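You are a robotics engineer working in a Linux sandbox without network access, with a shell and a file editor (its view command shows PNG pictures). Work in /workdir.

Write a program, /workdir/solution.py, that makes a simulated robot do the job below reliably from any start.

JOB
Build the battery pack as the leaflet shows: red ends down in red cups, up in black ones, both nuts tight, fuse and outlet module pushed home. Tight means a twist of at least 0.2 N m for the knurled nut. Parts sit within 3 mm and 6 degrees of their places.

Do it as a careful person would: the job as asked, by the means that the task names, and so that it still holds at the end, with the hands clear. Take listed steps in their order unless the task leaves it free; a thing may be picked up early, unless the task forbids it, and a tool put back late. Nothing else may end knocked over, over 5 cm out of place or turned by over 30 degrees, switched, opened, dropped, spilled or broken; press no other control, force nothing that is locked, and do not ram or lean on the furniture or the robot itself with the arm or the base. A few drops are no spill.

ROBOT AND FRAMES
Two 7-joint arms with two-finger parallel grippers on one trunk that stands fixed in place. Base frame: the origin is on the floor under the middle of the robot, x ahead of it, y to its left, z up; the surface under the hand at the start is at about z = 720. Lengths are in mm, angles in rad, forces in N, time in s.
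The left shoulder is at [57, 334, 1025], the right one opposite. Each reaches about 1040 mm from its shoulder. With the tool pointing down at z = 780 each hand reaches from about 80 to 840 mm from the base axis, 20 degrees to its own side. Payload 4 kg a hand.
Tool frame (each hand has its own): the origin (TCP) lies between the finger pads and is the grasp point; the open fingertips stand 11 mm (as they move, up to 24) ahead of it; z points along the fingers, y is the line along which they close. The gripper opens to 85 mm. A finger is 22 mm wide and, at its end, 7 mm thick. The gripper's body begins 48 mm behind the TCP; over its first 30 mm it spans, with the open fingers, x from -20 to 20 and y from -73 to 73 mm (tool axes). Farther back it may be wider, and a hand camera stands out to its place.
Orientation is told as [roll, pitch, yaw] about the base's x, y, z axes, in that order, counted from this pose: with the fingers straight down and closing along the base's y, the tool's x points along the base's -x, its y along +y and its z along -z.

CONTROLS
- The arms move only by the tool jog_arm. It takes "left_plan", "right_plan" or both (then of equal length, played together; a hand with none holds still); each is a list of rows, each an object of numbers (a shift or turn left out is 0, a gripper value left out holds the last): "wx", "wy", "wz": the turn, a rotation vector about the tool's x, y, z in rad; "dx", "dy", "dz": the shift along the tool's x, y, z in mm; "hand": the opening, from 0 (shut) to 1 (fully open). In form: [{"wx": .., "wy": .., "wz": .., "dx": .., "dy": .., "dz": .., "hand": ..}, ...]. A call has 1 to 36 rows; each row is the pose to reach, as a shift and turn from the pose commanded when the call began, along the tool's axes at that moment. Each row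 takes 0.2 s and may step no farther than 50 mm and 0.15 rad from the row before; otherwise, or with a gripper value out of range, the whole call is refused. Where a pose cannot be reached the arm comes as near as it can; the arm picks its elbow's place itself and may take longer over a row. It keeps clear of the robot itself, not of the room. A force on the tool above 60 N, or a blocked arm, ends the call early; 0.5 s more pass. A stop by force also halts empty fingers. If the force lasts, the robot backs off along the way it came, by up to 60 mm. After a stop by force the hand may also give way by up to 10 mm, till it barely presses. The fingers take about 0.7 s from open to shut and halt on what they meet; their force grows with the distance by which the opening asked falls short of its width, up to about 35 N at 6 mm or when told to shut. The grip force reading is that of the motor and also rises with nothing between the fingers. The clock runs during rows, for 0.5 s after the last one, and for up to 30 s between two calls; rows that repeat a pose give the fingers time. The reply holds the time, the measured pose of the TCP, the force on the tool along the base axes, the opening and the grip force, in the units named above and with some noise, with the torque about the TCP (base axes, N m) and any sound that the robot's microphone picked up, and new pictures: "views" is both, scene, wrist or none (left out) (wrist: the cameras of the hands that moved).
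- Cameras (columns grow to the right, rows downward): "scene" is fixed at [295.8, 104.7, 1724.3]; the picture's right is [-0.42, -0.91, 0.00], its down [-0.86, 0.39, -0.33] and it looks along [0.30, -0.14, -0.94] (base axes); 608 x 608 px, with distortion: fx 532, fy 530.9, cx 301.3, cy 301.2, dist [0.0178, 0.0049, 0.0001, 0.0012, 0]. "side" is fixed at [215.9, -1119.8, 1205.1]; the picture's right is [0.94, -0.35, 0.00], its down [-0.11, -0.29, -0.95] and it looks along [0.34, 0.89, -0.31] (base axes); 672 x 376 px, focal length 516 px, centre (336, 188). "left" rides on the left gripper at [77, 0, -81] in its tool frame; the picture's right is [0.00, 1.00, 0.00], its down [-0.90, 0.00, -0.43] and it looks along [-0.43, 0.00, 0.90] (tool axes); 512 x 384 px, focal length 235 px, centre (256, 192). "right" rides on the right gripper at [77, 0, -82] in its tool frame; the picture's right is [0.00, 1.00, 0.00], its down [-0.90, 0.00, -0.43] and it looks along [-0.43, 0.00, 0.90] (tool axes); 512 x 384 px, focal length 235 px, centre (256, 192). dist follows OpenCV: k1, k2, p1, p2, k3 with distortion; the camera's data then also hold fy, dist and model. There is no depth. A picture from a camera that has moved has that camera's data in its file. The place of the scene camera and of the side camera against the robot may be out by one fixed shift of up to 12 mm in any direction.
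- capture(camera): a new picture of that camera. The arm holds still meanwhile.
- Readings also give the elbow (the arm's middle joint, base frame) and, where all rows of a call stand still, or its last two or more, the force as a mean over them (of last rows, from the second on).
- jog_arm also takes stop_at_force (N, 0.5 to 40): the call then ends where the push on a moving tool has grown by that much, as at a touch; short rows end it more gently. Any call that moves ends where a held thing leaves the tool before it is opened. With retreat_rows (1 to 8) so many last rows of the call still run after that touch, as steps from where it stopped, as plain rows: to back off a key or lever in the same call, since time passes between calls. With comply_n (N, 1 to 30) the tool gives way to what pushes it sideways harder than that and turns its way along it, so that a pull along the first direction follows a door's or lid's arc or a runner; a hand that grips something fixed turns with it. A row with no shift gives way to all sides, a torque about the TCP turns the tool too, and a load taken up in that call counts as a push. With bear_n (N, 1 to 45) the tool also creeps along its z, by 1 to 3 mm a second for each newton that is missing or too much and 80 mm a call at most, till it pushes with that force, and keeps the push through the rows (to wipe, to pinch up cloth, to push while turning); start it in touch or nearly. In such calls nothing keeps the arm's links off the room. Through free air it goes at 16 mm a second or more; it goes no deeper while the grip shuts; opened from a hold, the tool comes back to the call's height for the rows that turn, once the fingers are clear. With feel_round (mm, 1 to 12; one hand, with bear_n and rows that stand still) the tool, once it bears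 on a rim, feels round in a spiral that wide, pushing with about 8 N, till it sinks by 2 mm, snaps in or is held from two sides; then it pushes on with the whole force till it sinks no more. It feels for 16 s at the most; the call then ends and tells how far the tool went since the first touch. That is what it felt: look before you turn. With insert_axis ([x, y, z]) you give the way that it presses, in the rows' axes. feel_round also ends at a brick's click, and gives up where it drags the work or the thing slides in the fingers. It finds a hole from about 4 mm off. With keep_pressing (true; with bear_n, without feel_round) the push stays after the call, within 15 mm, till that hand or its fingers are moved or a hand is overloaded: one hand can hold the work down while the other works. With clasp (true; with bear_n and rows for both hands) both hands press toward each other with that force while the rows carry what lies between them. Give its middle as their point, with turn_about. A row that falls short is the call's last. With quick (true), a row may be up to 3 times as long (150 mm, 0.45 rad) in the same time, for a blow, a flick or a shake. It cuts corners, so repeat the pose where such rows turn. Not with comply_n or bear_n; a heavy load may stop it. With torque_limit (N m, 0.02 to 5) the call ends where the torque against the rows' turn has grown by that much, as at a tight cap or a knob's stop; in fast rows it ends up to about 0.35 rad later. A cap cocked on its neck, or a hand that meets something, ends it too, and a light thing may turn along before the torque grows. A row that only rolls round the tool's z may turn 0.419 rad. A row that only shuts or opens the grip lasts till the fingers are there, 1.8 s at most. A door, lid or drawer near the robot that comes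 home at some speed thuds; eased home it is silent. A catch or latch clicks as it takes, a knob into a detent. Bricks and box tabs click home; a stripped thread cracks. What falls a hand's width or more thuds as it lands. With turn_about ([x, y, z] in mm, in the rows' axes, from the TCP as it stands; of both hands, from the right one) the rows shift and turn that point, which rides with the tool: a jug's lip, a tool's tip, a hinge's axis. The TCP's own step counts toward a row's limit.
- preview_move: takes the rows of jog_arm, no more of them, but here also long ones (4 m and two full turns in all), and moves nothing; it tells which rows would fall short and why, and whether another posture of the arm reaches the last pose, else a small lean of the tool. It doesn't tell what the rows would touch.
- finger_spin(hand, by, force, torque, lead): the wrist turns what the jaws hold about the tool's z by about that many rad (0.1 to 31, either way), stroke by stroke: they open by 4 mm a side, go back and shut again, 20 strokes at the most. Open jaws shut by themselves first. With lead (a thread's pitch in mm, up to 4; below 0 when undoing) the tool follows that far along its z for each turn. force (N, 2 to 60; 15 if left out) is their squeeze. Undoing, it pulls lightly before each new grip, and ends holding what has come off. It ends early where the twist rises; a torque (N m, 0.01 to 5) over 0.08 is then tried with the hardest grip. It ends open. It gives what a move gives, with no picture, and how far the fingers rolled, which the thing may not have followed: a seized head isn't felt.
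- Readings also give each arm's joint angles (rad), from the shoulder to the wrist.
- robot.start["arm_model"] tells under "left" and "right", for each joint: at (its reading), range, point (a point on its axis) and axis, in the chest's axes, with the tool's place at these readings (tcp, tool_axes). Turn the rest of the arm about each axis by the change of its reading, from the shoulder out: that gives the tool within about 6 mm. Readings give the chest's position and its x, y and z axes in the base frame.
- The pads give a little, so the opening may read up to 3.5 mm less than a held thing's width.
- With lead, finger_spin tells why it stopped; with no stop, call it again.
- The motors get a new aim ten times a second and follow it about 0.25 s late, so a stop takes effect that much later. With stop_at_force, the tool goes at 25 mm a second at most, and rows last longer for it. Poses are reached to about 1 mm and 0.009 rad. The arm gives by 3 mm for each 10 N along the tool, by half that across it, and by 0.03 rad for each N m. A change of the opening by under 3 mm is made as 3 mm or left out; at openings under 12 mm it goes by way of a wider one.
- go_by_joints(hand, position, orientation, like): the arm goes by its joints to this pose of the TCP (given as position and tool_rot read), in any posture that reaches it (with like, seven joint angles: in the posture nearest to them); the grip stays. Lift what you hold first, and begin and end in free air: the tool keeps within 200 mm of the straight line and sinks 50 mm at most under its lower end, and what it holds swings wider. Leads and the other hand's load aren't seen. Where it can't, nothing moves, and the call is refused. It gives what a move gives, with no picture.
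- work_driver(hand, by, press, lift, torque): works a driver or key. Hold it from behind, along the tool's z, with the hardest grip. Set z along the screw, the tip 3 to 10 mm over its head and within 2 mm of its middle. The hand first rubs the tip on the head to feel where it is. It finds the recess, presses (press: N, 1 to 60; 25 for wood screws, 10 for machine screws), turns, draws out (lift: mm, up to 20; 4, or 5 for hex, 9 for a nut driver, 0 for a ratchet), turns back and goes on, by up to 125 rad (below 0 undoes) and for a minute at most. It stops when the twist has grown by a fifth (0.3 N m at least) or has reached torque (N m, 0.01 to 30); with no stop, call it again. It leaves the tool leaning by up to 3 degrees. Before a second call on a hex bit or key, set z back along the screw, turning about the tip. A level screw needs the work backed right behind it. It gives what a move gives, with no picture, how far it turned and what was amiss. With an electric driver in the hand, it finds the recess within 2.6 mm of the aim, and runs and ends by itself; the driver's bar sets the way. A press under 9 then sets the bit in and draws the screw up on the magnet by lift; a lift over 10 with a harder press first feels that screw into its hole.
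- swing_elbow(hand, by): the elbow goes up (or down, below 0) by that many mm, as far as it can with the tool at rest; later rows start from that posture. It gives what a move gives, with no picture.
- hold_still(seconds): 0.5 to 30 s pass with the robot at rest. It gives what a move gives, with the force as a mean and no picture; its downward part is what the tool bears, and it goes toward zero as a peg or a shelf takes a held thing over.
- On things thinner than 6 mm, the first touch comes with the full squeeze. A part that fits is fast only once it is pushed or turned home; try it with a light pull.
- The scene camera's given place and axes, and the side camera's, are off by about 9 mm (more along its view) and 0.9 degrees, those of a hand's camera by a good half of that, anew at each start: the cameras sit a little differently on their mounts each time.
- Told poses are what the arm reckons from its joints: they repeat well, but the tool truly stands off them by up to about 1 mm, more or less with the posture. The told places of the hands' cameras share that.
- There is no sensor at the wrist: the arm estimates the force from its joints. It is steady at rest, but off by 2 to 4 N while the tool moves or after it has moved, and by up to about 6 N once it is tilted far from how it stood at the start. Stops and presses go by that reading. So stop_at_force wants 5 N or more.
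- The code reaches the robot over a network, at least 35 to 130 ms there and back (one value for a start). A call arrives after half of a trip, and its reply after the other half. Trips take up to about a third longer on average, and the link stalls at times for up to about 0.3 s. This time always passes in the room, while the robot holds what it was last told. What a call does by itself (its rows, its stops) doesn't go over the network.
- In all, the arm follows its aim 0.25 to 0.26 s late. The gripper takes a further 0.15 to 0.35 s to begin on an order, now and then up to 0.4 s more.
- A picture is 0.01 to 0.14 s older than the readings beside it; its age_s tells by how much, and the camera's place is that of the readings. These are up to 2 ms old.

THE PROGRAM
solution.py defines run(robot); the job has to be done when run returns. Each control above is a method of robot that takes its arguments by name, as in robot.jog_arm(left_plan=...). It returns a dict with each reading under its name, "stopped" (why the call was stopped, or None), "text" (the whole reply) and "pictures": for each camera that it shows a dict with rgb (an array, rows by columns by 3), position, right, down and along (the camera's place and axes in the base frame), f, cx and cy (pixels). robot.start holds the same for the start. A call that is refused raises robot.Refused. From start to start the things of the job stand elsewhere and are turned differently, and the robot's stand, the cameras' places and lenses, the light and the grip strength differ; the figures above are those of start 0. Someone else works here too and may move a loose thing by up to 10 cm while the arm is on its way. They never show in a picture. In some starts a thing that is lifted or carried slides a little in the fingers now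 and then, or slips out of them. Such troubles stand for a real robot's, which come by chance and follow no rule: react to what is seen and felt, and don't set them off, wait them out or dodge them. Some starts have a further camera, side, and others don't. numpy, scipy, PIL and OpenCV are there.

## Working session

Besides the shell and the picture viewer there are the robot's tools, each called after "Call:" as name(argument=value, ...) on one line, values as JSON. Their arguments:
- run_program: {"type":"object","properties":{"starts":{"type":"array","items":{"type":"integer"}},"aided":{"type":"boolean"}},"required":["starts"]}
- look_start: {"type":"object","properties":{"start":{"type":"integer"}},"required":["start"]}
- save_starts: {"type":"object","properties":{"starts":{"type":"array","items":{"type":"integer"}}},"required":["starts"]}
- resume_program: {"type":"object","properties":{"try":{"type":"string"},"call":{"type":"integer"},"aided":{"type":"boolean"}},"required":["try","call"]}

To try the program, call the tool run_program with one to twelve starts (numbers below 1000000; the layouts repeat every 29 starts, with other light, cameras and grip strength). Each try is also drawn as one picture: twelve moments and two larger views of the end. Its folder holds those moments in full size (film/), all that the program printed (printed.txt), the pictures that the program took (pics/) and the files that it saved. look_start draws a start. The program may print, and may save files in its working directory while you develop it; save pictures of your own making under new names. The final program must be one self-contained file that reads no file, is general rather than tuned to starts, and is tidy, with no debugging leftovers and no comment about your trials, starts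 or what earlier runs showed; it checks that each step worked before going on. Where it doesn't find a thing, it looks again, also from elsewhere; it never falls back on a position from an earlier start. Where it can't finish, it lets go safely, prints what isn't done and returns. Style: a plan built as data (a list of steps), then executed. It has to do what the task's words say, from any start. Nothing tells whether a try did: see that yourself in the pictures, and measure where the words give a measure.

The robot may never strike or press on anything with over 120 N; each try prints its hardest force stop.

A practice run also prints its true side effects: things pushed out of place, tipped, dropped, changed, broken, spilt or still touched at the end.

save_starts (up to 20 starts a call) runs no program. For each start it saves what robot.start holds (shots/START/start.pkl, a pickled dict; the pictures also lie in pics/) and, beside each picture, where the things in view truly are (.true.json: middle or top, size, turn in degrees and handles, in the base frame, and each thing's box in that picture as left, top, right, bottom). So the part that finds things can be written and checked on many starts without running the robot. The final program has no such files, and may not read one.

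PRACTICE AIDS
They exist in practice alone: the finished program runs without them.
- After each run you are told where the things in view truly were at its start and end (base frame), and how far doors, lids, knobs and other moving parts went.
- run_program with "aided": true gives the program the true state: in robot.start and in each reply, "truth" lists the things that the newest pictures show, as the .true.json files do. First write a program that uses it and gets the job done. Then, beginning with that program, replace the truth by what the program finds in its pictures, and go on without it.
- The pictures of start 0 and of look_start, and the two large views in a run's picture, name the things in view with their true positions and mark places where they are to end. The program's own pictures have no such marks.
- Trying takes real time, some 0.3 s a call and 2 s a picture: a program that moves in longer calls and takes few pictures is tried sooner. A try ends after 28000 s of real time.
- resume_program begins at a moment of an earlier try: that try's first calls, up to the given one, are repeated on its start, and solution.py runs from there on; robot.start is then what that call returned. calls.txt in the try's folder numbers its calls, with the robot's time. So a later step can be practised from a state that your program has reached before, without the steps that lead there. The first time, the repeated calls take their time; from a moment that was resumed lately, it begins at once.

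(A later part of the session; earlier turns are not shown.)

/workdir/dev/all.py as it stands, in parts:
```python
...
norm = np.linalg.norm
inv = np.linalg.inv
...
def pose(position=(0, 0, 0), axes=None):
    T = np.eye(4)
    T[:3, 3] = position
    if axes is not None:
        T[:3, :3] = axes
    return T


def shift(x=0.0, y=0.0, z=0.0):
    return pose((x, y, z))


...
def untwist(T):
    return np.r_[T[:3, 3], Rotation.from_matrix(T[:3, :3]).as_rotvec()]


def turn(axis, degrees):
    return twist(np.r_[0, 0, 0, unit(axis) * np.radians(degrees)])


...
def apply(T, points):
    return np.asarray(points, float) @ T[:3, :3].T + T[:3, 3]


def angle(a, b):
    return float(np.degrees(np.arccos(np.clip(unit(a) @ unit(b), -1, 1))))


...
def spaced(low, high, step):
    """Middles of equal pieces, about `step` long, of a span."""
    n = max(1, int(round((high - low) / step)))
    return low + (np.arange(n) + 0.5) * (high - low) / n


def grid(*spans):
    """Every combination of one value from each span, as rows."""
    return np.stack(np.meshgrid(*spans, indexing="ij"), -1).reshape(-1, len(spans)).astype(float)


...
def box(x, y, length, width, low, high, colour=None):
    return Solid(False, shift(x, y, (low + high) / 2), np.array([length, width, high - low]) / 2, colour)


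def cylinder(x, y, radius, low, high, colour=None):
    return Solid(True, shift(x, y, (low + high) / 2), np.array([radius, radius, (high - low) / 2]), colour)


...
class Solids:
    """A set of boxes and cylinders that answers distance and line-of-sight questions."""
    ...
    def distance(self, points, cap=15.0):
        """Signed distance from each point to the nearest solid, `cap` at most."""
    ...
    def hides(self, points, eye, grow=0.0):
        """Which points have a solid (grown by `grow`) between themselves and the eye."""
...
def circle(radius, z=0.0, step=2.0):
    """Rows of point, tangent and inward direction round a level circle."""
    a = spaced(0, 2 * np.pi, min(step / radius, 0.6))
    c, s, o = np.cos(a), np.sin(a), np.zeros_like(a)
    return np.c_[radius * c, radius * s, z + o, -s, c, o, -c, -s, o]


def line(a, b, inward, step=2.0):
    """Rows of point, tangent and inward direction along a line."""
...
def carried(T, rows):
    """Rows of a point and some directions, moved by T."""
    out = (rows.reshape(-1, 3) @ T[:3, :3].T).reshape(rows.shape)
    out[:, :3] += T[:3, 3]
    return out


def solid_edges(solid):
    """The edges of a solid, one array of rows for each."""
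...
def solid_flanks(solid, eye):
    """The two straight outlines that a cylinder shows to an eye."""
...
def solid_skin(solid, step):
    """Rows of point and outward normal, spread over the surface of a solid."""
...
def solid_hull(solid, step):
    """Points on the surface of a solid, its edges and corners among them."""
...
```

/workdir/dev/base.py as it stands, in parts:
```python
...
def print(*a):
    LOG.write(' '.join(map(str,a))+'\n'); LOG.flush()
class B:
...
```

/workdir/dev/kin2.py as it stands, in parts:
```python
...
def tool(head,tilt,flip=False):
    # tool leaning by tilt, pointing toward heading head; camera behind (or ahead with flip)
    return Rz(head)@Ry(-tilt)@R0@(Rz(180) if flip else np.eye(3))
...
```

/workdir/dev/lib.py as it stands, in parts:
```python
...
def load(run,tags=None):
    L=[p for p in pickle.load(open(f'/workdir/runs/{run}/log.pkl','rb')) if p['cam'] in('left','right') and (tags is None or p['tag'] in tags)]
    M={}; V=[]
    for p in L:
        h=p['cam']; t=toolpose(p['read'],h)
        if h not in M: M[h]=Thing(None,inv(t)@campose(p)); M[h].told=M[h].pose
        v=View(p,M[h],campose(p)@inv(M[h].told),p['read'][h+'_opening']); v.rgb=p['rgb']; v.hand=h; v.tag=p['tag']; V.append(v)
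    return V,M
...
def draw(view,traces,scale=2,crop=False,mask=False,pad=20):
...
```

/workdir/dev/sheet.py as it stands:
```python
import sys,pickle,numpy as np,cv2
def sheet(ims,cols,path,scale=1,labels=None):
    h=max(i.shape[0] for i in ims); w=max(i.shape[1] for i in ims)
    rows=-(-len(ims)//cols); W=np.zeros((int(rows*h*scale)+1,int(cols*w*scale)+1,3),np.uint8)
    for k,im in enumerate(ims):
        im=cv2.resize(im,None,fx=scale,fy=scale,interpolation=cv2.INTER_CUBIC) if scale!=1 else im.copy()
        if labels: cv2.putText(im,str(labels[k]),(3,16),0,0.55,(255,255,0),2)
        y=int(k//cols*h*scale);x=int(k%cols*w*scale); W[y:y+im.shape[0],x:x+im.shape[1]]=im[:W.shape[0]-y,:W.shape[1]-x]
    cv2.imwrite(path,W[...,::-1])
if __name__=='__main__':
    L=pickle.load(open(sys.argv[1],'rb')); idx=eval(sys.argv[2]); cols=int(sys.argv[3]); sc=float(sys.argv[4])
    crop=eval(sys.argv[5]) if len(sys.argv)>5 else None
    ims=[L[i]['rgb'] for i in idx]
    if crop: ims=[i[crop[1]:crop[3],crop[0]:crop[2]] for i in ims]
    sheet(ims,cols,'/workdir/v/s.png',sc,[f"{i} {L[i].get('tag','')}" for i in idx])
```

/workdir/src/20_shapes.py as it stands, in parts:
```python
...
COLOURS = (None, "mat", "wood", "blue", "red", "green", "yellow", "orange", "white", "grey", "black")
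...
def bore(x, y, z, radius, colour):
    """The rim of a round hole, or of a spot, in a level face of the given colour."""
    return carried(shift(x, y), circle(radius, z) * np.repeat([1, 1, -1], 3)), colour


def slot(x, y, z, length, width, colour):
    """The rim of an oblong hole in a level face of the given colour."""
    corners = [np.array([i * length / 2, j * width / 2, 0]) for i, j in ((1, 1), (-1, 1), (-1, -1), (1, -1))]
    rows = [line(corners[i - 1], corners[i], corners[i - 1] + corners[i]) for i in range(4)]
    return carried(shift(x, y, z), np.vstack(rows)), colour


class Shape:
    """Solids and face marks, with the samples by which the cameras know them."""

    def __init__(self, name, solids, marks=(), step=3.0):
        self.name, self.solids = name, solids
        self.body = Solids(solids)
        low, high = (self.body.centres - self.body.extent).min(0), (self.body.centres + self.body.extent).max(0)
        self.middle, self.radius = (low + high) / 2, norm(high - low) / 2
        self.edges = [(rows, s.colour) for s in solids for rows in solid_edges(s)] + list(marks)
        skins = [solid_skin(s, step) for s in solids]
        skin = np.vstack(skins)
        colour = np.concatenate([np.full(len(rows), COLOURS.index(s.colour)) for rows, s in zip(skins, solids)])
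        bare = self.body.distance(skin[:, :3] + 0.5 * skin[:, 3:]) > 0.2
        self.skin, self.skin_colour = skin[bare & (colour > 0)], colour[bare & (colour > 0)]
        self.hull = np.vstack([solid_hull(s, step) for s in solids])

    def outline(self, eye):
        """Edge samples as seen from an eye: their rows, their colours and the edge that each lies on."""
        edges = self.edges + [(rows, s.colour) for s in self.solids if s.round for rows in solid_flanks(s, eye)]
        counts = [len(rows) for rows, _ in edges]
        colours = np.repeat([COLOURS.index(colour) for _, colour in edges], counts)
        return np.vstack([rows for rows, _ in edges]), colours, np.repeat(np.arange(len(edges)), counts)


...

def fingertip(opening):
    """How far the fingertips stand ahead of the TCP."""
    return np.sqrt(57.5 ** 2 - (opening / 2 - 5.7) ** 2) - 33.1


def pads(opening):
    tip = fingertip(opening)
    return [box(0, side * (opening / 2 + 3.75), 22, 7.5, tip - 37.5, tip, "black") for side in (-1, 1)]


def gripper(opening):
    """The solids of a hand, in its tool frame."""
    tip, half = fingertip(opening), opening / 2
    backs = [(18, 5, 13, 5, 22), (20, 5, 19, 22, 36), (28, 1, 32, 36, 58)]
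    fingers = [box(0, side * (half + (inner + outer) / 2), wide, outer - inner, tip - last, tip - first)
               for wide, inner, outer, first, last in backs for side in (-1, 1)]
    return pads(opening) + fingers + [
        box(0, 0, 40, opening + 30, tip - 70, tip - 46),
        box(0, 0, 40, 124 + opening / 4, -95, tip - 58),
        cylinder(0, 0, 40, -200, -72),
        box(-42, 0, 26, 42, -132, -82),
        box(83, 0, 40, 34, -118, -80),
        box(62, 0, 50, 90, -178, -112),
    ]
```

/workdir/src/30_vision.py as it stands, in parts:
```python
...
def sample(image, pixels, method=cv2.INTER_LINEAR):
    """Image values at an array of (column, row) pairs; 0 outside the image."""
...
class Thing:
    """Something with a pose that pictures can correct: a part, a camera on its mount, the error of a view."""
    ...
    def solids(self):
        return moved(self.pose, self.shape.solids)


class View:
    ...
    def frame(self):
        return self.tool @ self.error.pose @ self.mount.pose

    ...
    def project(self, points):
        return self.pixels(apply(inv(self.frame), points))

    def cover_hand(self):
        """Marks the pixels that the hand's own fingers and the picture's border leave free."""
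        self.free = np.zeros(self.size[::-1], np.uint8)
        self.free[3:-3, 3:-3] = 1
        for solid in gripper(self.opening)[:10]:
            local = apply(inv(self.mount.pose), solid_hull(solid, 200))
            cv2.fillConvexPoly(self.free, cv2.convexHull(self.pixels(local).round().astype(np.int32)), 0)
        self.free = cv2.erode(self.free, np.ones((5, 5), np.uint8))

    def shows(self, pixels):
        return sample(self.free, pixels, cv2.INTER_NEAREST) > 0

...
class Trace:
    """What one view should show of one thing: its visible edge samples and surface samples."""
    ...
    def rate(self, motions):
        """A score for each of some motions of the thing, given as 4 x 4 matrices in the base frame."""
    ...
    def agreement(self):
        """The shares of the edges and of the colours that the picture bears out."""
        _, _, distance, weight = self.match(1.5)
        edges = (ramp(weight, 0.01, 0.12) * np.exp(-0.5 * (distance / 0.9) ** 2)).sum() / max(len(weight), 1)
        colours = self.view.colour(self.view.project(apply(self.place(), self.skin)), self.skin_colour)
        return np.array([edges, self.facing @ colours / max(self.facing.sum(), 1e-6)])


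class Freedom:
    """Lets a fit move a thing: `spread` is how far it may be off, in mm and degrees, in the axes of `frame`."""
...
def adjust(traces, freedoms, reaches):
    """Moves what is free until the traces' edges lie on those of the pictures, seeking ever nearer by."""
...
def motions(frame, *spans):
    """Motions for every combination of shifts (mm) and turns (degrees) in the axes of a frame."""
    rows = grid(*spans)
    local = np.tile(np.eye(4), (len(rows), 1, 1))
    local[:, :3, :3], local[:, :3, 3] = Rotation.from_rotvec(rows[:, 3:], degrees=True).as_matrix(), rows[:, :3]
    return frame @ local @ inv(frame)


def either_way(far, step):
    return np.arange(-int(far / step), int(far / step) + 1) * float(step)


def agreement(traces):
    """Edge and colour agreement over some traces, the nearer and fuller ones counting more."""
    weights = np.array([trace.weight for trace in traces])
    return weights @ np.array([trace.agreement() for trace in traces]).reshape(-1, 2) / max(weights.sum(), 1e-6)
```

View /workdir/v/s.png

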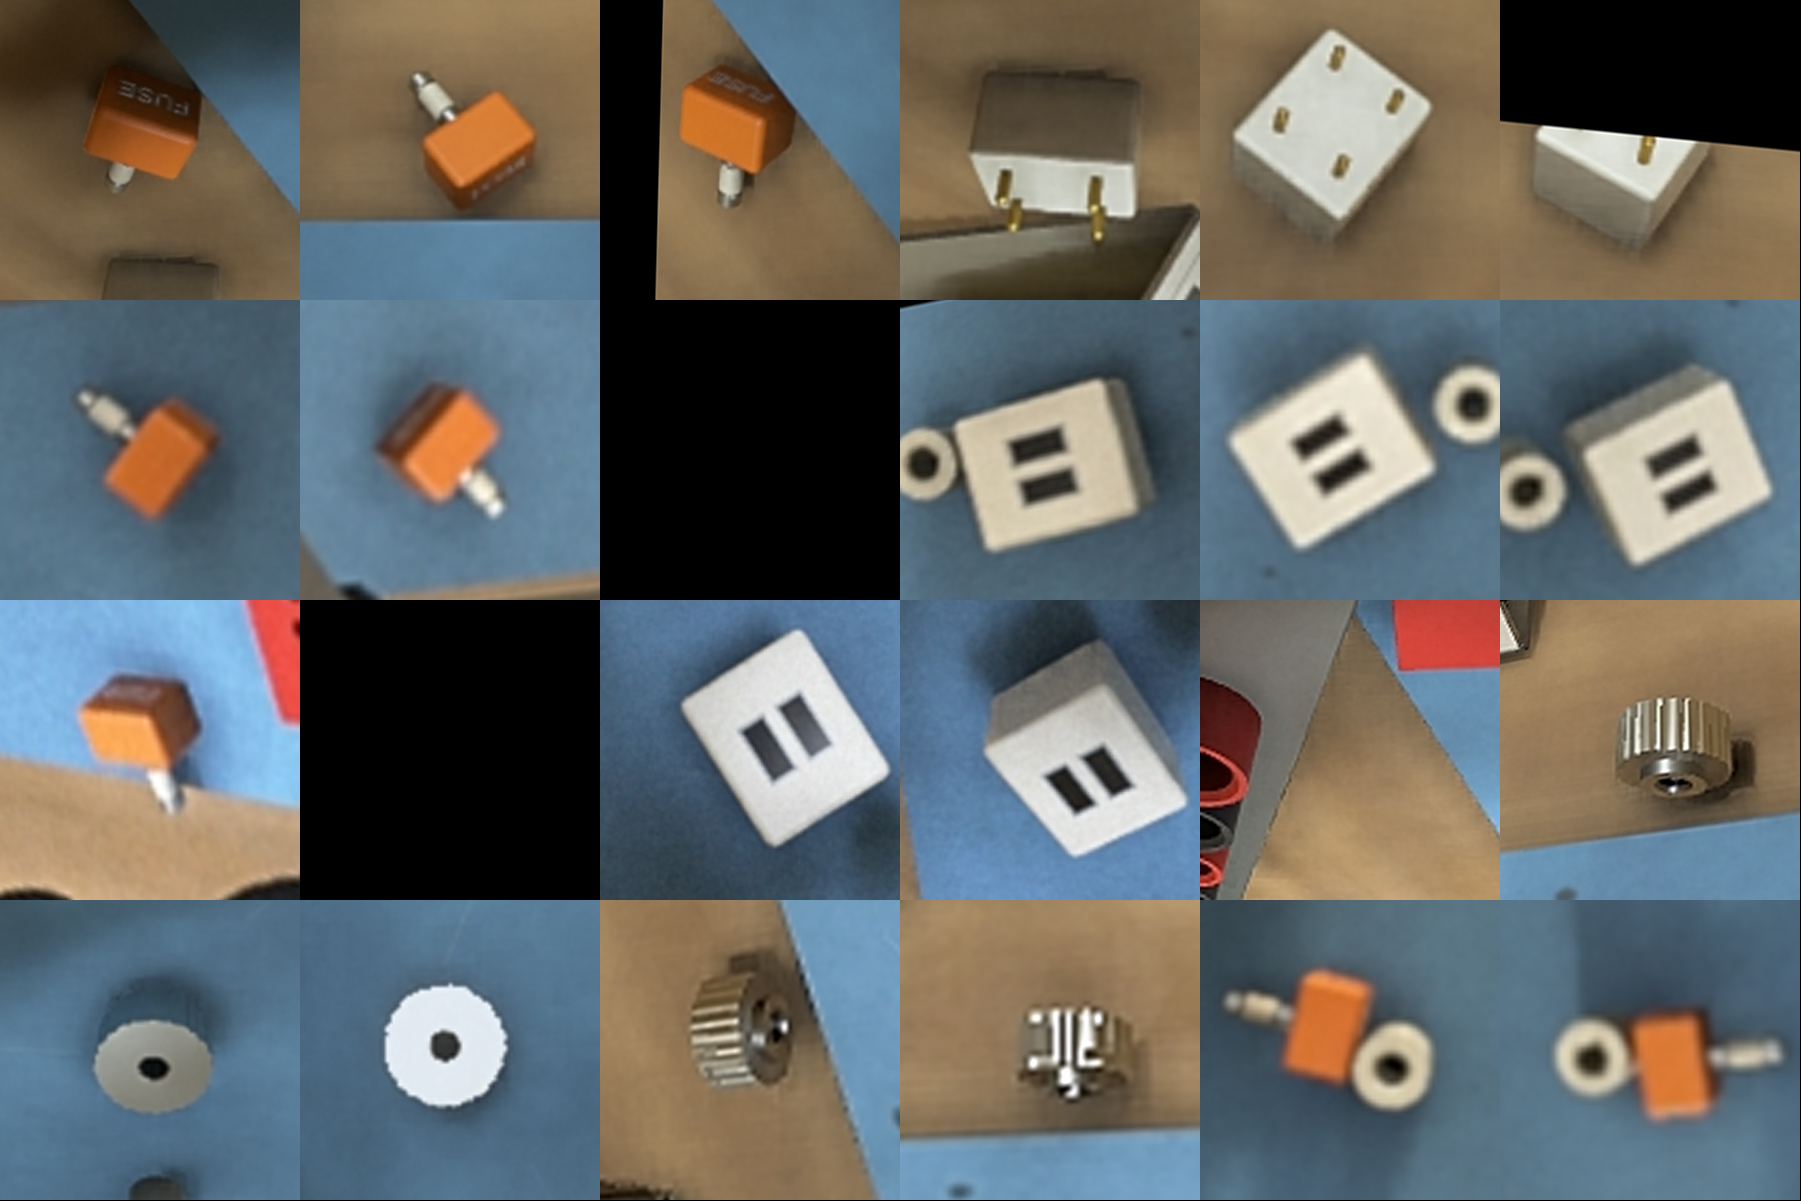

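```bash
cd /workdir; python3 - <<'E'
s=open('src/20_shapes.py').read()
i=s.index('class Shape:'); j=s.index('def fingertip')
s=s[:i]+'''UPRIGHT, UPSIDE_DOWN, ON_SIDE, ON_END = np.eye(4), turn(Y, 180), turn(Y, 90), turn(X, 90)
ROUND = 0


class Shape:
    """Solids and face marks, with the samples by which the cameras know them.

    `rests` are the ways it can lie; `fold` is how often it repeats in a turn about its z (ROUND: always).
    """

    def __init__(self, name, solids, marks=(), rests=(UPRIGHT,), fold=2, step=3.0):
        self.name, self.solids, self.rests, self.fold = name, solids, rests, fold
        self.body = Solids(solids)
        self.low, self.high = (self.body.centres - self.body.extent).min(0), (self.body.centres + self.body.extent).max(0)
        self.middle, self.radius = (self.low + self.high) / 2, norm(self.high - self.low) / 2
        self.edges = [(rows, s.colour) for s in solids for rows in solid_edges(s)] + list(marks)
        skins = [solid_skin(s, step) for s in solids]
        skin = np.vstack(skins)
        colour = np.concatenate([np.full(len(rows), COLOURS.index(s.colour)) for rows, s in zip(skins, solids)])
        bare = self.body.distance(skin[:, :3] + 0.3 * skin[:, 3:]) > 0.1
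        self.skin, self.skin_colour = skin[bare & (colour > 0)], colour[bare & (colour > 0)]
        self.hull = np.vstack([solid_hull(s, step) for s in solids])

    def outline(self, eye):
        """Edge samples as seen from an eye: their rows, their colours and the edge that each lies on."""
        edges = self.edges + [(rows, s.colour) for s in self.solids if s.round for rows in solid_flanks(s, eye)]
        counts = [len(rows) for rows, _ in edges]
        colours = np.repeat([COLOURS.index(colour) for _, colour in edges], counts)
        return np.vstack([rows for rows, _ in edges]), colours, np.repeat(np.arange(len(edges)), counts)

    def resting(self, rest, x, y, yaw, floor):
        """Its pose when it lies in that way on a level floor, with its middle over x, y."""
        turned = turn(Z, yaw) @ rest @ pose(-self.middle)
        return shift(x, y, floor - apply(turned, self.hull)[:, 2].min()) @ turned

    def yaws(self, rest, step):
        """The turns about the vertical that differ when it lies in that way."""
        if abs(rest[2, 2]) < 0.5:
            return spaced(0, 360, step)
        return np.zeros(1) if self.fold == ROUND else spaced(0, 360 / self.fold, step)


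RINGS = [(x, y) for x in (40, 115) for y in (180, 235, 290, 345)]
MAT = Shape(
    "mat",
    [box(0, 0, 340, 800, 0, 12, "mat"), cylinder(-110, -170, 8, 12, 31, "white")]
    + [cylinder(x, y, 14.4, 12, 24.5, "white") for x, y in RINGS]
    + [cylinder(-75, y, 2.8, 12, 26) for y in (285, 345)],
    [bore(x, y, 24.5, 9.8, "white") for x, y in RINGS],
    fold=1, step=8,
)
CUPS = [(x, y, colour) for y, colour in ((40.5, "black"), (13.5, "red"), (-13.5, "black"), (-40.5, "red"))
        for x in (18, -18)]
RODS = (78, -78)
ROD_TOP = 114.0
BASE = Shape(
    "base",
    [box(0, 0, 80, 190, 0, 9.7, "grey")]
    + [cylinder(x, y, 12.5, 9.7, 22.5, colour) for x, y, colour in CUPS]
    + [cylinder(0, y, 3, 9.7, ROD_TOP) for y in RODS],
    [bore(x, y, 22.2, 9.5, colour) for x, y, colour in CUPS],
    fold=1, step=5,
)
CELL = Shape(
    "cell",
    [cylinder(0, 0, 8.9, 0, 52.4, "green"), cylinder(0, 0, 9, 52.4, 64.2, "red"), cylinder(0, 0, 4, 64.2, 65)],
    rests=(UPRIGHT, UPSIDE_DOWN, ON_SIDE), fold=ROUND,
)
SLEEVE = Shape(
    "sleeve", [cylinder(0, 0, 8, 0, 55, "white")], [bore(0, 0, z, 3.4, "white") for z in (0, 55)],
    rests=(UPRIGHT, ON_SIDE), fold=ROUND,
)
HOLDER = Shape(
    "holder",
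    [box(0, 0, 59, 180, 0, 10, "yellow")] + [cylinder(0, y, 9, 10, 20, "yellow") for y in RODS],
    [bore(x, y, 10, 9.8, "yellow") for x, y, _ in CUPS] + [bore(0, y, 20, 3.4, "yellow") for y in RODS],
    step=5,
)
RED_LINK, BLACK_LINK = (
    Shape(colour + " link", [box(0, 0, 56, 24, 0, 10, colour)], [bore(x, 0, 10, 2.2, colour) for x in (-4.5, 4.5)])
    for colour in ("red", "black")
)
BLUE_LINK = Shape(
    "blue link", [box(0, 0, 56, 51, 0, 10, "blue")], [bore(0, y, 10, 2.2, "blue") for y in (-13.5, 13.5)], step=4
)
FUSE_SOCKET, OUTLET_SOCKET = (0, 27, 24), (0, -18, 17.5)
BOARD = Shape(
    "board",
    [box(0, 0, 57, 180, 0, 5.3, "green"), box(0, 27, 24, 26, 5.3, 24, "black"), box(0, -18, 36, 44, 5.3, 17.5, "black")],
    [bore(0, y, 5.3, 3.4, "green") for y in RODS],
    fold=1, step=5,
)
NUT = Shape(
    "nut", [cylinder(0, 0, 7, 0, 3), cylinder(0, 0, 13, 3, 14.9), cylinder(0, 0, 13, 14.9, 15, "grey")],
    [bore(0, 0, z, 3, "grey") for z in (0, 15)],
    rests=(UPRIGHT, UPSIDE_DOWN, ON_SIDE), fold=ROUND, step=2,
)
FUSE = Shape(
    "fuse", [box(0, 0, 20, 22, 0, 14, "orange"), cylinder(0, 0, 2.7, -16, 0, "grey")],
    rests=(ON_SIDE, ON_END, UPSIDE_DOWN), step=2,
)
OUTLET = Shape(
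    "outlet",
    [box(0, 0, 32, 40, 0, 20, "white")] + [cylinder(x, y, 1.4, -7, 0) for x in (-8, 8) for y in (-10, 10)],
    [slot(x, 0, 20, 6, 13, "white") for x in (-5, 5)],
    rests=(UPRIGHT, UPSIDE_DOWN, ON_SIDE, ON_END),
)


'''+s[j:]
s=s.replace('''def gripper(opening):''','''def pad_outlines(opening):
    """The pads as the hand's own camera sees them: their bevels leave only these edges sharp."""
    shape, tip = Shape("pads", pads(opening), step=10), fingertip(opening)
    shape.body, shape.edges = Solids([]), []
    for side in (-1, 1):
        for a, b, inward, step, colour in (
            ((-10.25, 0, -32), (-10.25, 0, -3), (1, 1, 0), 1, "black"),
            ((-8, 0, -0.25), (7, 0, -0.25), (0, 1, -1), 1, "black"),
            ((11, 0.5, -2.8), (11, 6.5, -2.8), (-1, 0, -1), 0.4, "black"),
            ((11, 1.8, -34), (11, 1.8, -5), -Y, 2, None),
            ((11, 7, -34), (11, 7, -4), -Y, 2, None),
        ):
            rows = carried(shift(0, opening / 2, tip), line(a, b, inward, step))
            shape.edges.append((rows * np.tile([1, side, 1], 3), colour))
    return shape


def gripper(opening):''')
s=s.replace("box(0, 0, 40, opening + 30, tip - 70, tip - 46),\n        box(0, 0, 40, 124 + opening / 4, -95, tip - 58),","*(box(0, side * (half + 12), 40, 36, tip - 70, tip - 46) for side in (-1, 1)),\n        box(0, 0, 40, 124 + opening / 4, -95, min(tip - 58, -55)),")
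open('src/20_shapes.py','w').write(s)
s=open('src/30_vision.py').read()
s=s.replace("gripper(self.opening)[:10]","gripper(self.opening)[:11]")
open('src/30_vision.py','w').write(s)
E
cat > src/35_search.py <<'E'


def traces_of(thing, views, others=None, count=5):
    """The thing's traces in the views that show it best."""
    middle = thing.middle
    views = sorted((v for v in views if (middle - v.frame[:3, 3]) @ v.frame[:3, 2] > 20),
                   key=lambda v: norm(middle - v.frame[:3, 3]) * (1 if v.shows(v.project(middle[None]))[0] else 3))
    traces = []
    for view in views:
        trace = Trace(view, thing, others)
        if len(trace.rows) >= 12 and trace.share > 0.1:
            traces.append(trace)
        if len(traces) == count:
            break
    return traces


def climb(thing, traces, trials):
    """Applies that one of some motions which the traces rate highest."""
    thing.pose = trials[sum(trace.weight * trace.rate(trials) for trace in traces).argmax()] @ thing.pose


def merit(scores):
    """One figure for edge and colour agreement."""
    return float(scores[0] * (0.4 + 0.6 * scores[1]))


class Volume:
    """A block of space in voxels: how well each agrees with each colour, over all views that show it."""

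    def __init__(self, views, low, high, step, known=None):
        spans = [np.arange(a, b + 1e-6, step) for a, b in zip(low, high)]
        self.low, self.step, self.size = np.array(low, float), step, np.array([len(span) for span in spans])
        self.points = grid(*spans).astype(np.float32)
        filled = np.arange(len(self.points))
        if known is not None:
            filled = np.flatnonzero(self.mean(views, self.points, [COLOURS.index("mat"), COLOURS.index("wood")]).sum(0) < 0.7)
            filled = filled[known.distance(self.points[filled], 4) > 2]
        self.values = np.zeros((len(COLOURS), len(self.points) + 1), np.float32)
        self.values[1:, filled] = self.mean(views, self.points[filled], range(1, len(COLOURS)))

    @staticmethod
    def mean(views, points, colours):
        total, weights = np.zeros((len(colours), len(points)), np.float32), np.full(len(points), 0.15, np.float32)
        for view in views:
            into = inv(view.frame).astype(np.float32)
            local = points @ into[:3, :3].T + into[:3, 3]
            pixels = local[:, :2] * (view.focal / np.maximum(local[:, 2:], 5)) + view.centre.astype(np.float32)
            seen = np.flatnonzero(view.shows(pixels))
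            weight = np.minimum(300 ** 2 / np.einsum("ij,ij->i", local[seen], local[seen]), 1.5)
            weights[seen] += weight
            for row, colour in zip(total, colours):
                row[seen] += weight * sample(view.colours[colour * view.size[1]:][:view.size[1]], pixels[seen])
        return total / weights

    def lookup(self, seeds, offsets, colours):
        """Mean agreement with the colours at some offsets from each of the seed voxels."""
        cells = np.array(np.unravel_index(seeds, self.size))[:, :, None] + (offsets / self.step).round().astype(int).T[:, None]
        cells[2] = np.clip(cells[2], 0, self.size[2] - 1)
        inside = ((cells >= 0) & (cells < self.size[:, None, None])).all(0)
        flat = np.where(inside, (cells[0] * self.size[1] + cells[1]) * self.size[2] + cells[2], -1)
        return self.values[colours, flat].mean(1)

    def guesses(self, shape, places, ways):
        """Likely poses of a shape: up to `ways` ways of lying at each of up to `places` places."""
        main = np.bincount(shape.skin_colour).argmax()
        stride = int(np.clip(np.sort(shape.high - shape.low)[1] / 8 / self.step, 1, 2))
        found = []
        for rest in shape.rests:
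            skin = carried(rest, shape.skin)
            faces = np.flatnonzero(skin[:, 5] > -0.5)
            core = faces[np.random.default_rng(0).permutation(len(faces))[:int(30 + shape.radius)]]
            anchor = skin[core][shape.skin_colour[core] == main, :3].mean(0) if len(core) else np.zeros(3)
            inner = skin[core, :3] - 2 * skin[core, 3:] - anchor
            outer = halo(apply(rest, shape.hull), 1.5 + 1.5 * self.step, anchor[2]) - anchor
            cells = np.flatnonzero(ndimage.maximum_filter(self.values[main, :-1].reshape(self.size), 3) > 0.35)
            cells = cells[(np.array(np.unravel_index(cells, self.size))[:2] % stride == 0).all(0)]
            for yaw in shape.yaws(rest, np.clip(np.degrees(stride * self.step / shape.radius), 1.5, 20)):
                spin = turn(Z, yaw)
                first = self.lookup(cells, apply(spin, inner[:12]), shape.skin_colour[core[:12]])
                seeds = cells[np.argsort(-first)[:60 * places]]
                scores = (self.lookup(seeds, apply(spin, inner), shape.skin_colour[core])
                          - 0.7 * self.lookup(seeds, apply(spin, outer), main))
                start = spin @ pose(-anchor) @ rest
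                found += [(scores[i], self.points[seeds[i]], start) for i in np.flatnonzero(scores > 0.12)]
        return distinct(shape, found, places, ways)


def halo(points, margin, height):
    """Points round the outline that some points have from above, `margin` outside it."""
    rays = circle(1, 0, 2 * np.pi / 24)[:, :3]
    outline = np.vstack([points[(points @ ray).argmax()] + margin * ray for ray in rays])
    outline = np.vstack([outline, outline[:1]])
    run = np.r_[0, np.cumsum(norm(np.diff(outline[:, :2], axis=0), axis=1))]
    at = spaced(0, run[-1], run[-1] / 32)
    return np.c_[np.interp(at, run, outline[:, 0]), np.interp(at, run, outline[:, 1]), 0 * at + height]


def mismatch(shape, A, B):
    """The angle between two orientations of a shape, leaving out the turns that its symmetry hides."""
    if shape.fold == ROUND:
        return angle(A[:3, 2], B[:3, 2])
    relative = A[:3, :3].T @ B[:3, :3]
    trace = max(np.trace(relative), relative[2, 2] - relative[0, 0] - relative[1, 1] if shape.fold == 2 else -1)
    return float(np.degrees(np.arccos(np.clip((trace - 1) / 2, -1, 1))))


def distinct(shape, found, places, ways):
    """Sorts scored guesses into places, and keeps the best few orientations of each."""
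    groups, apart = [], max(14.0, 0.6 * np.sort(shape.high - shape.low)[1])
    found.sort(key=lambda guess: -guess[0])
    for score, point, start in found:
        group = next((g for g in groups if abs(g[1][0] - point[0]) < apart and abs(g[1][1] - point[1]) < apart), None)
        if group is None and len(groups) < places:
            groups.append((score, point, [pose(point) @ start]))
        elif group and len(group[2]) < ways and score > 0.6 * group[0]:
            if all(mismatch(shape, start, other) > 35 for other in group[2]):
                group[2].append(pose(point) @ start)
    return [poses for _, _, poses in groups]
E
cat > dev/t6.py <<'E'
from lib import *
def sight_fingers(mount,views):
    T=[Trace(v,Thing(pad_outlines(v.opening)),carried_along=True) for v in views]; t=T[0]
    for spans in((either_way(12,1.5),either_way(12,1),either_way(24,1.5)),(either_way(2,.5),)*3):
        mo=motions(np.eye(4),*spans,[0],[0],[0]); mount.pose=inv(mo[sum(t.rate(t.view.tool@mo@inv(t.view.tool)) for t in T[:2]).argmax()])@mount.pose
    adjust(T,[Freedom(mount,mount.pose,[5,5,5,.05,.05,.05])],[2,1.5])
    for v in views: v.cover_hand()
    return T
def calibrate(V,M,W,PT,reaches):
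    F=[Freedom(m,m.pose,[3,3,3,.6,.6,.6]) for m in M.values()]+[Freedom(v.error,np.eye(4),[.6,.6,.4,.04,.04,.04]) for v in V]+[Freedom(t,pose(t.middle),[5,5,.02,0,0,1]) for t in W]
    T=[x for t in W for x in traces_of(t,V,Solids([s for u in W if u is not t for s in u.solids]),99)]
    adjust(T+PT,F,reaches); return T
def floor(mat,p): q=apply(inv(mat.pose),p); return 732 if abs(q[0])<170 and abs(q[1])<400 else 720
def refine(thing,V,others,mat):
    sh=thing.shape; T=traces_of(thing,V,others,4)
    if not T: return np.zeros(2)
    climb(thing,T,motions(pose(thing.middle),either_way(4,2),either_way(4,2),either_way(6,3),[0],[0],[0] if sh.fold==ROUND and abs(thing.pose[2,2])>.9 else either_way(np.degrees(4/sh.radius),np.degrees(2/sh.radius)-1e-6)))
    adjust(T,[Freedom(thing,pose(thing.middle),[4,4,4,5,5,10])],[3,2,2]); T=traces_of(thing,V,others,4)
    adjust(T,[Freedom(thing,pose(thing.middle),[4,4,4,3,3,10])],[1.5]); return agreement(T)
if __name__=='__main__':
  R=pickle.load(open('mounts.pkl','rb')); ims=[]
  for s in eval(sys.argv[1]):
    run='006_start%d'%s; V,M=load(run); t0=time.time()
    PT=[t for m in M.values() for t in sight_fingers(m,[v for v in V if v.mount is m])]; t1=time.time()
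    vol=Volume(V,(400,-700,732),(950,700,732),6); best=[]
    for G in vol.guesses(MAT,1,2)[0]:
        mat=Thing(MAT,G.copy()); mat.pose[2,3]=720; T=traces_of(mat,V,None,6)
        for sp in((either_way(12,3),either_way(12,3),[0],[0],[0],either_way(1.5,.5)),): climb(mat,T,motions(pose(mat.middle),*sp))
        adjust(T,[Freedom(mat,pose(mat.middle),[5,5,0,0,0,1])],[5,4]); best.append((merit(agreement(T)),mat))
    mat=max(best,key=lambda b:b[0])[1]; t2=time.time()
    calibrate(V,M,[mat],PT,[5,4,3,2]); t3=time.time()
    print(s,'mat',mat.pose[:3,3],[round(b[0],2) for b in best],*[untwist(inv(R[run][h])@M[h].pose)*[1,1,1,57.3,57.3,57.3] for h in M])
    c=mat.pose[:3,3]; vol=Volume(V,(470,c[1]-470,723),(920,c[1]+470,790),3.5,Solids(mat.solids[1:])); t4=time.time(); W=[mat]
    for sh,n in((BASE,1),(HOLDER,1),(BOARD,1),(CELL,8),(RED_LINK,1),(BLUE_LINK,1),(BLACK_LINK,1),(FUSE,1),(OUTLET,1),(SLEEVE,2),(NUT,2)):
        ta=time.time(); others=Solids([x for u in W for x in u.solids]); out=[]; GS=vol.guesses(sh,n+3,5); tb=time.time()
        for group in GS:
            c=[Thing(sh,G) for G in group]; sc=[refine(t,V,others,mat) for t in c]; i=np.argmax([merit(x) for x in sc]); out.append((merit(sc[i]),sc[i],c[i],sorted(merit(x) for x in sc)[::-1]))
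        out.sort(key=lambda o:-o[0]); W+=[o[2] for o in out[:n]]
        k=np.flatnonzero(vol.values[1:,:-1].max(0)>0); vol.values[:,k[Solids([x for o in out[:n] for x in o[2].solids]).distance(vol.points[k],5)<3]]=0
        print(' ',sh.name,'%.1f %.1f'%(tb-ta,time.time()-tb),' | '.join('%.2f%s%s z%.0f°%s'%(o[0],o[1],o[2].middle.round(0).astype(int),angle(o[2].pose[:3,2],Z),np.array(o[3][1:2])) for o in (out[:n+1] if n<3 else out[n-2:n+1])))
    print('  t %.1f %.1f %.1f %.1f %.1f'%(t1-t0,t2-t1,t3-t2,t4-t3,time.time()-t4))
    for i in(3,8): ims.append(draw(V[i],[Trace(V[i],t,Solids([x for u in W if u is not t for x in u.solids]),most=2000) for t in W],2))
  sheet(ims[:4],2,'/workdir/v/s.png')
E
cd dev; python3 t6.py "[2,21]"
```

```text
2 mat [660.02 -39.83 720.01] [0.1, 0.43] [-0.89 -0.05  0.1   0.03  0.03 -0.01] [ 0.48 -1.06 -0.01 -0.09 -0.04 -0.03]
  base 1.3 1.3 0.65[0.72 0.84][721 -40 788] z0°[0.37] | 0.10[0.18 0.29][ 720 -159  776] z2°[0.08]
  holder 0.1 1.0 0.79[0.86 0.85][550  90 749] z0°[] | 0.14[0.19 0.57][556  48 739] z2°[0.1]
  board 0.3 0.8 0.74[0.79 0.9 ][ 670 -300  751] z1°[0.48] | 0.30[0.42 0.55][ 670 -336  751] z2°[0.24]
  cell 0.6 0.8 0.43[0.44 0.97][ 650 -355  727] z175°[0.29] | 0.34[0.35 0.96][ 663 -381  725] z177°[0.07] | 0.29[0.29 0.99][ 662 -367  737] z177°[0.]
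  red link 0.1 0.5 0.85[0.87 0.96][ 721 -172  737] z2°[] | 0.37[0.44 0.74][ 707 -171  738] z3°[0.13]
  blue link 0.2 0.3 0.76[0.83 0.87][ 769 -270  737] z2°[0.36] | 0.07[0.1  0.45][ 743 -271  744] z7°[]
  black link 0.7 0.4 0.82[0.86 0.92][ 770 -340  737] z1°[0.72] | 0.40[0.41 0.93][ 674 -312  755] z7°[0.25]
  fuse 0.1 1.0 0.65[0.71 0.84][ 546 -219  737] z92°[0.62] | 0.57[0.64 0.83][ 549 -236  739] z98°[0.45]
  outlet 5.7 1.4 0.43[0.47 0.86][ 899 -235  742] z7°[0.4] | 0.43[0.43 0.99][ 909 -104  739] z81°[0.39]
  sleeve 1.8 0.7 0.53[0.53 1.  ][ 913 -120  744] z102°[0.43] | 0.50[0.5 1. ][ 916 -146  727] z90°[0.2] | 0.48[0.48 1.  ][ 909 -156  744] z96°[0.45]
  nut 1.6 0.6 0.49[0.49 1.  ][776 142 753] z172°[] | 0.48[0.48 1.  ][779 196 753] z176°[] | 0.45[0.46 0.98][913 -96 729] z97°[0.45]
  t 0.9 0.8 0.2 0.9 21.4
21 mat [659.66 -91.3  720.01] [0.11, 0.46] [ 0.53 -0.47 -0.28  0.07  0.01  0.11] [ 0.06  1.17  0.16  0.14 -0.01  0.14]
  base 1.5 1.1 0.71[0.79 0.82][720 -91 789] z0°[0.36] | 0.07[0.12 0.25][ 750 -154  789] z0°[0.06]
  holder 0.1 1.1 0.82[0.92 0.82][549  39 749] z0°[] | 0.15[0.21 0.54][556  -2 738] z1°[0.1]
  board 0.2 0.7 0.70[0.77 0.85][ 670 -352  751] z0°[0.41] | 0.25[0.34 0.52][ 670 -398  752] z0°[0.22]
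  cell 0.7 0.8 0.42[0.43 0.94][ 680 -408  719] z179°[0.18] | 0.40[0.43 0.89][ 652 -411  714] z175°[0.21] | 0.32[0.36 0.81][ 685 -299  722] z179°[]
  red link 0.1 0.4 0.91[0.93 0.95][ 789 -276  736] z1°[] | 0.52[0.57 0.85][ 795 -269  736] z1°[0.21]
  blue link 0.1 0.3 0.87[0.91 0.93][ 622 -189  736] z1°[0.38]
  black link 0.9 0.3 0.86[0.88 0.96][ 770 -392  736] z1°[] | 0.45[0.49 0.85][ 676 -364  754] z3°[0.23]
  fuse 0.1 0.9 0.61[0.69 0.81][ 567 -289  738] z96°[0.58] | 0.59[0.67 0.8 ][ 567 -289  738] z97°[0.55]
  outlet 5.1 1.0 0.44[0.45 0.98][906  -2 729] z80°[0.44] | 0.43[0.44 0.96][902 -24 738] z81°[0.42]
  sleeve 1.6 0.7 0.57[0.58 0.98][900 -46 741] z76°[0.52] | 0.54[0.56 0.96][ 901 -168  726] z91°[0.54] | 0.53[0.54 0.95][ 900 -222  726] z91°[0.52]
  nut 1.7 1.1 0.66[0.66 1.  ][ 898 -212  724] z69°[0.51] | 0.52[0.53 0.99][ 593 -402  755] z92°[0.39] | 0.49[0.49 1.  ][917 112 727] z95°[0.49]
  t 0.8 0.6 0.2 0.9 20.7
```

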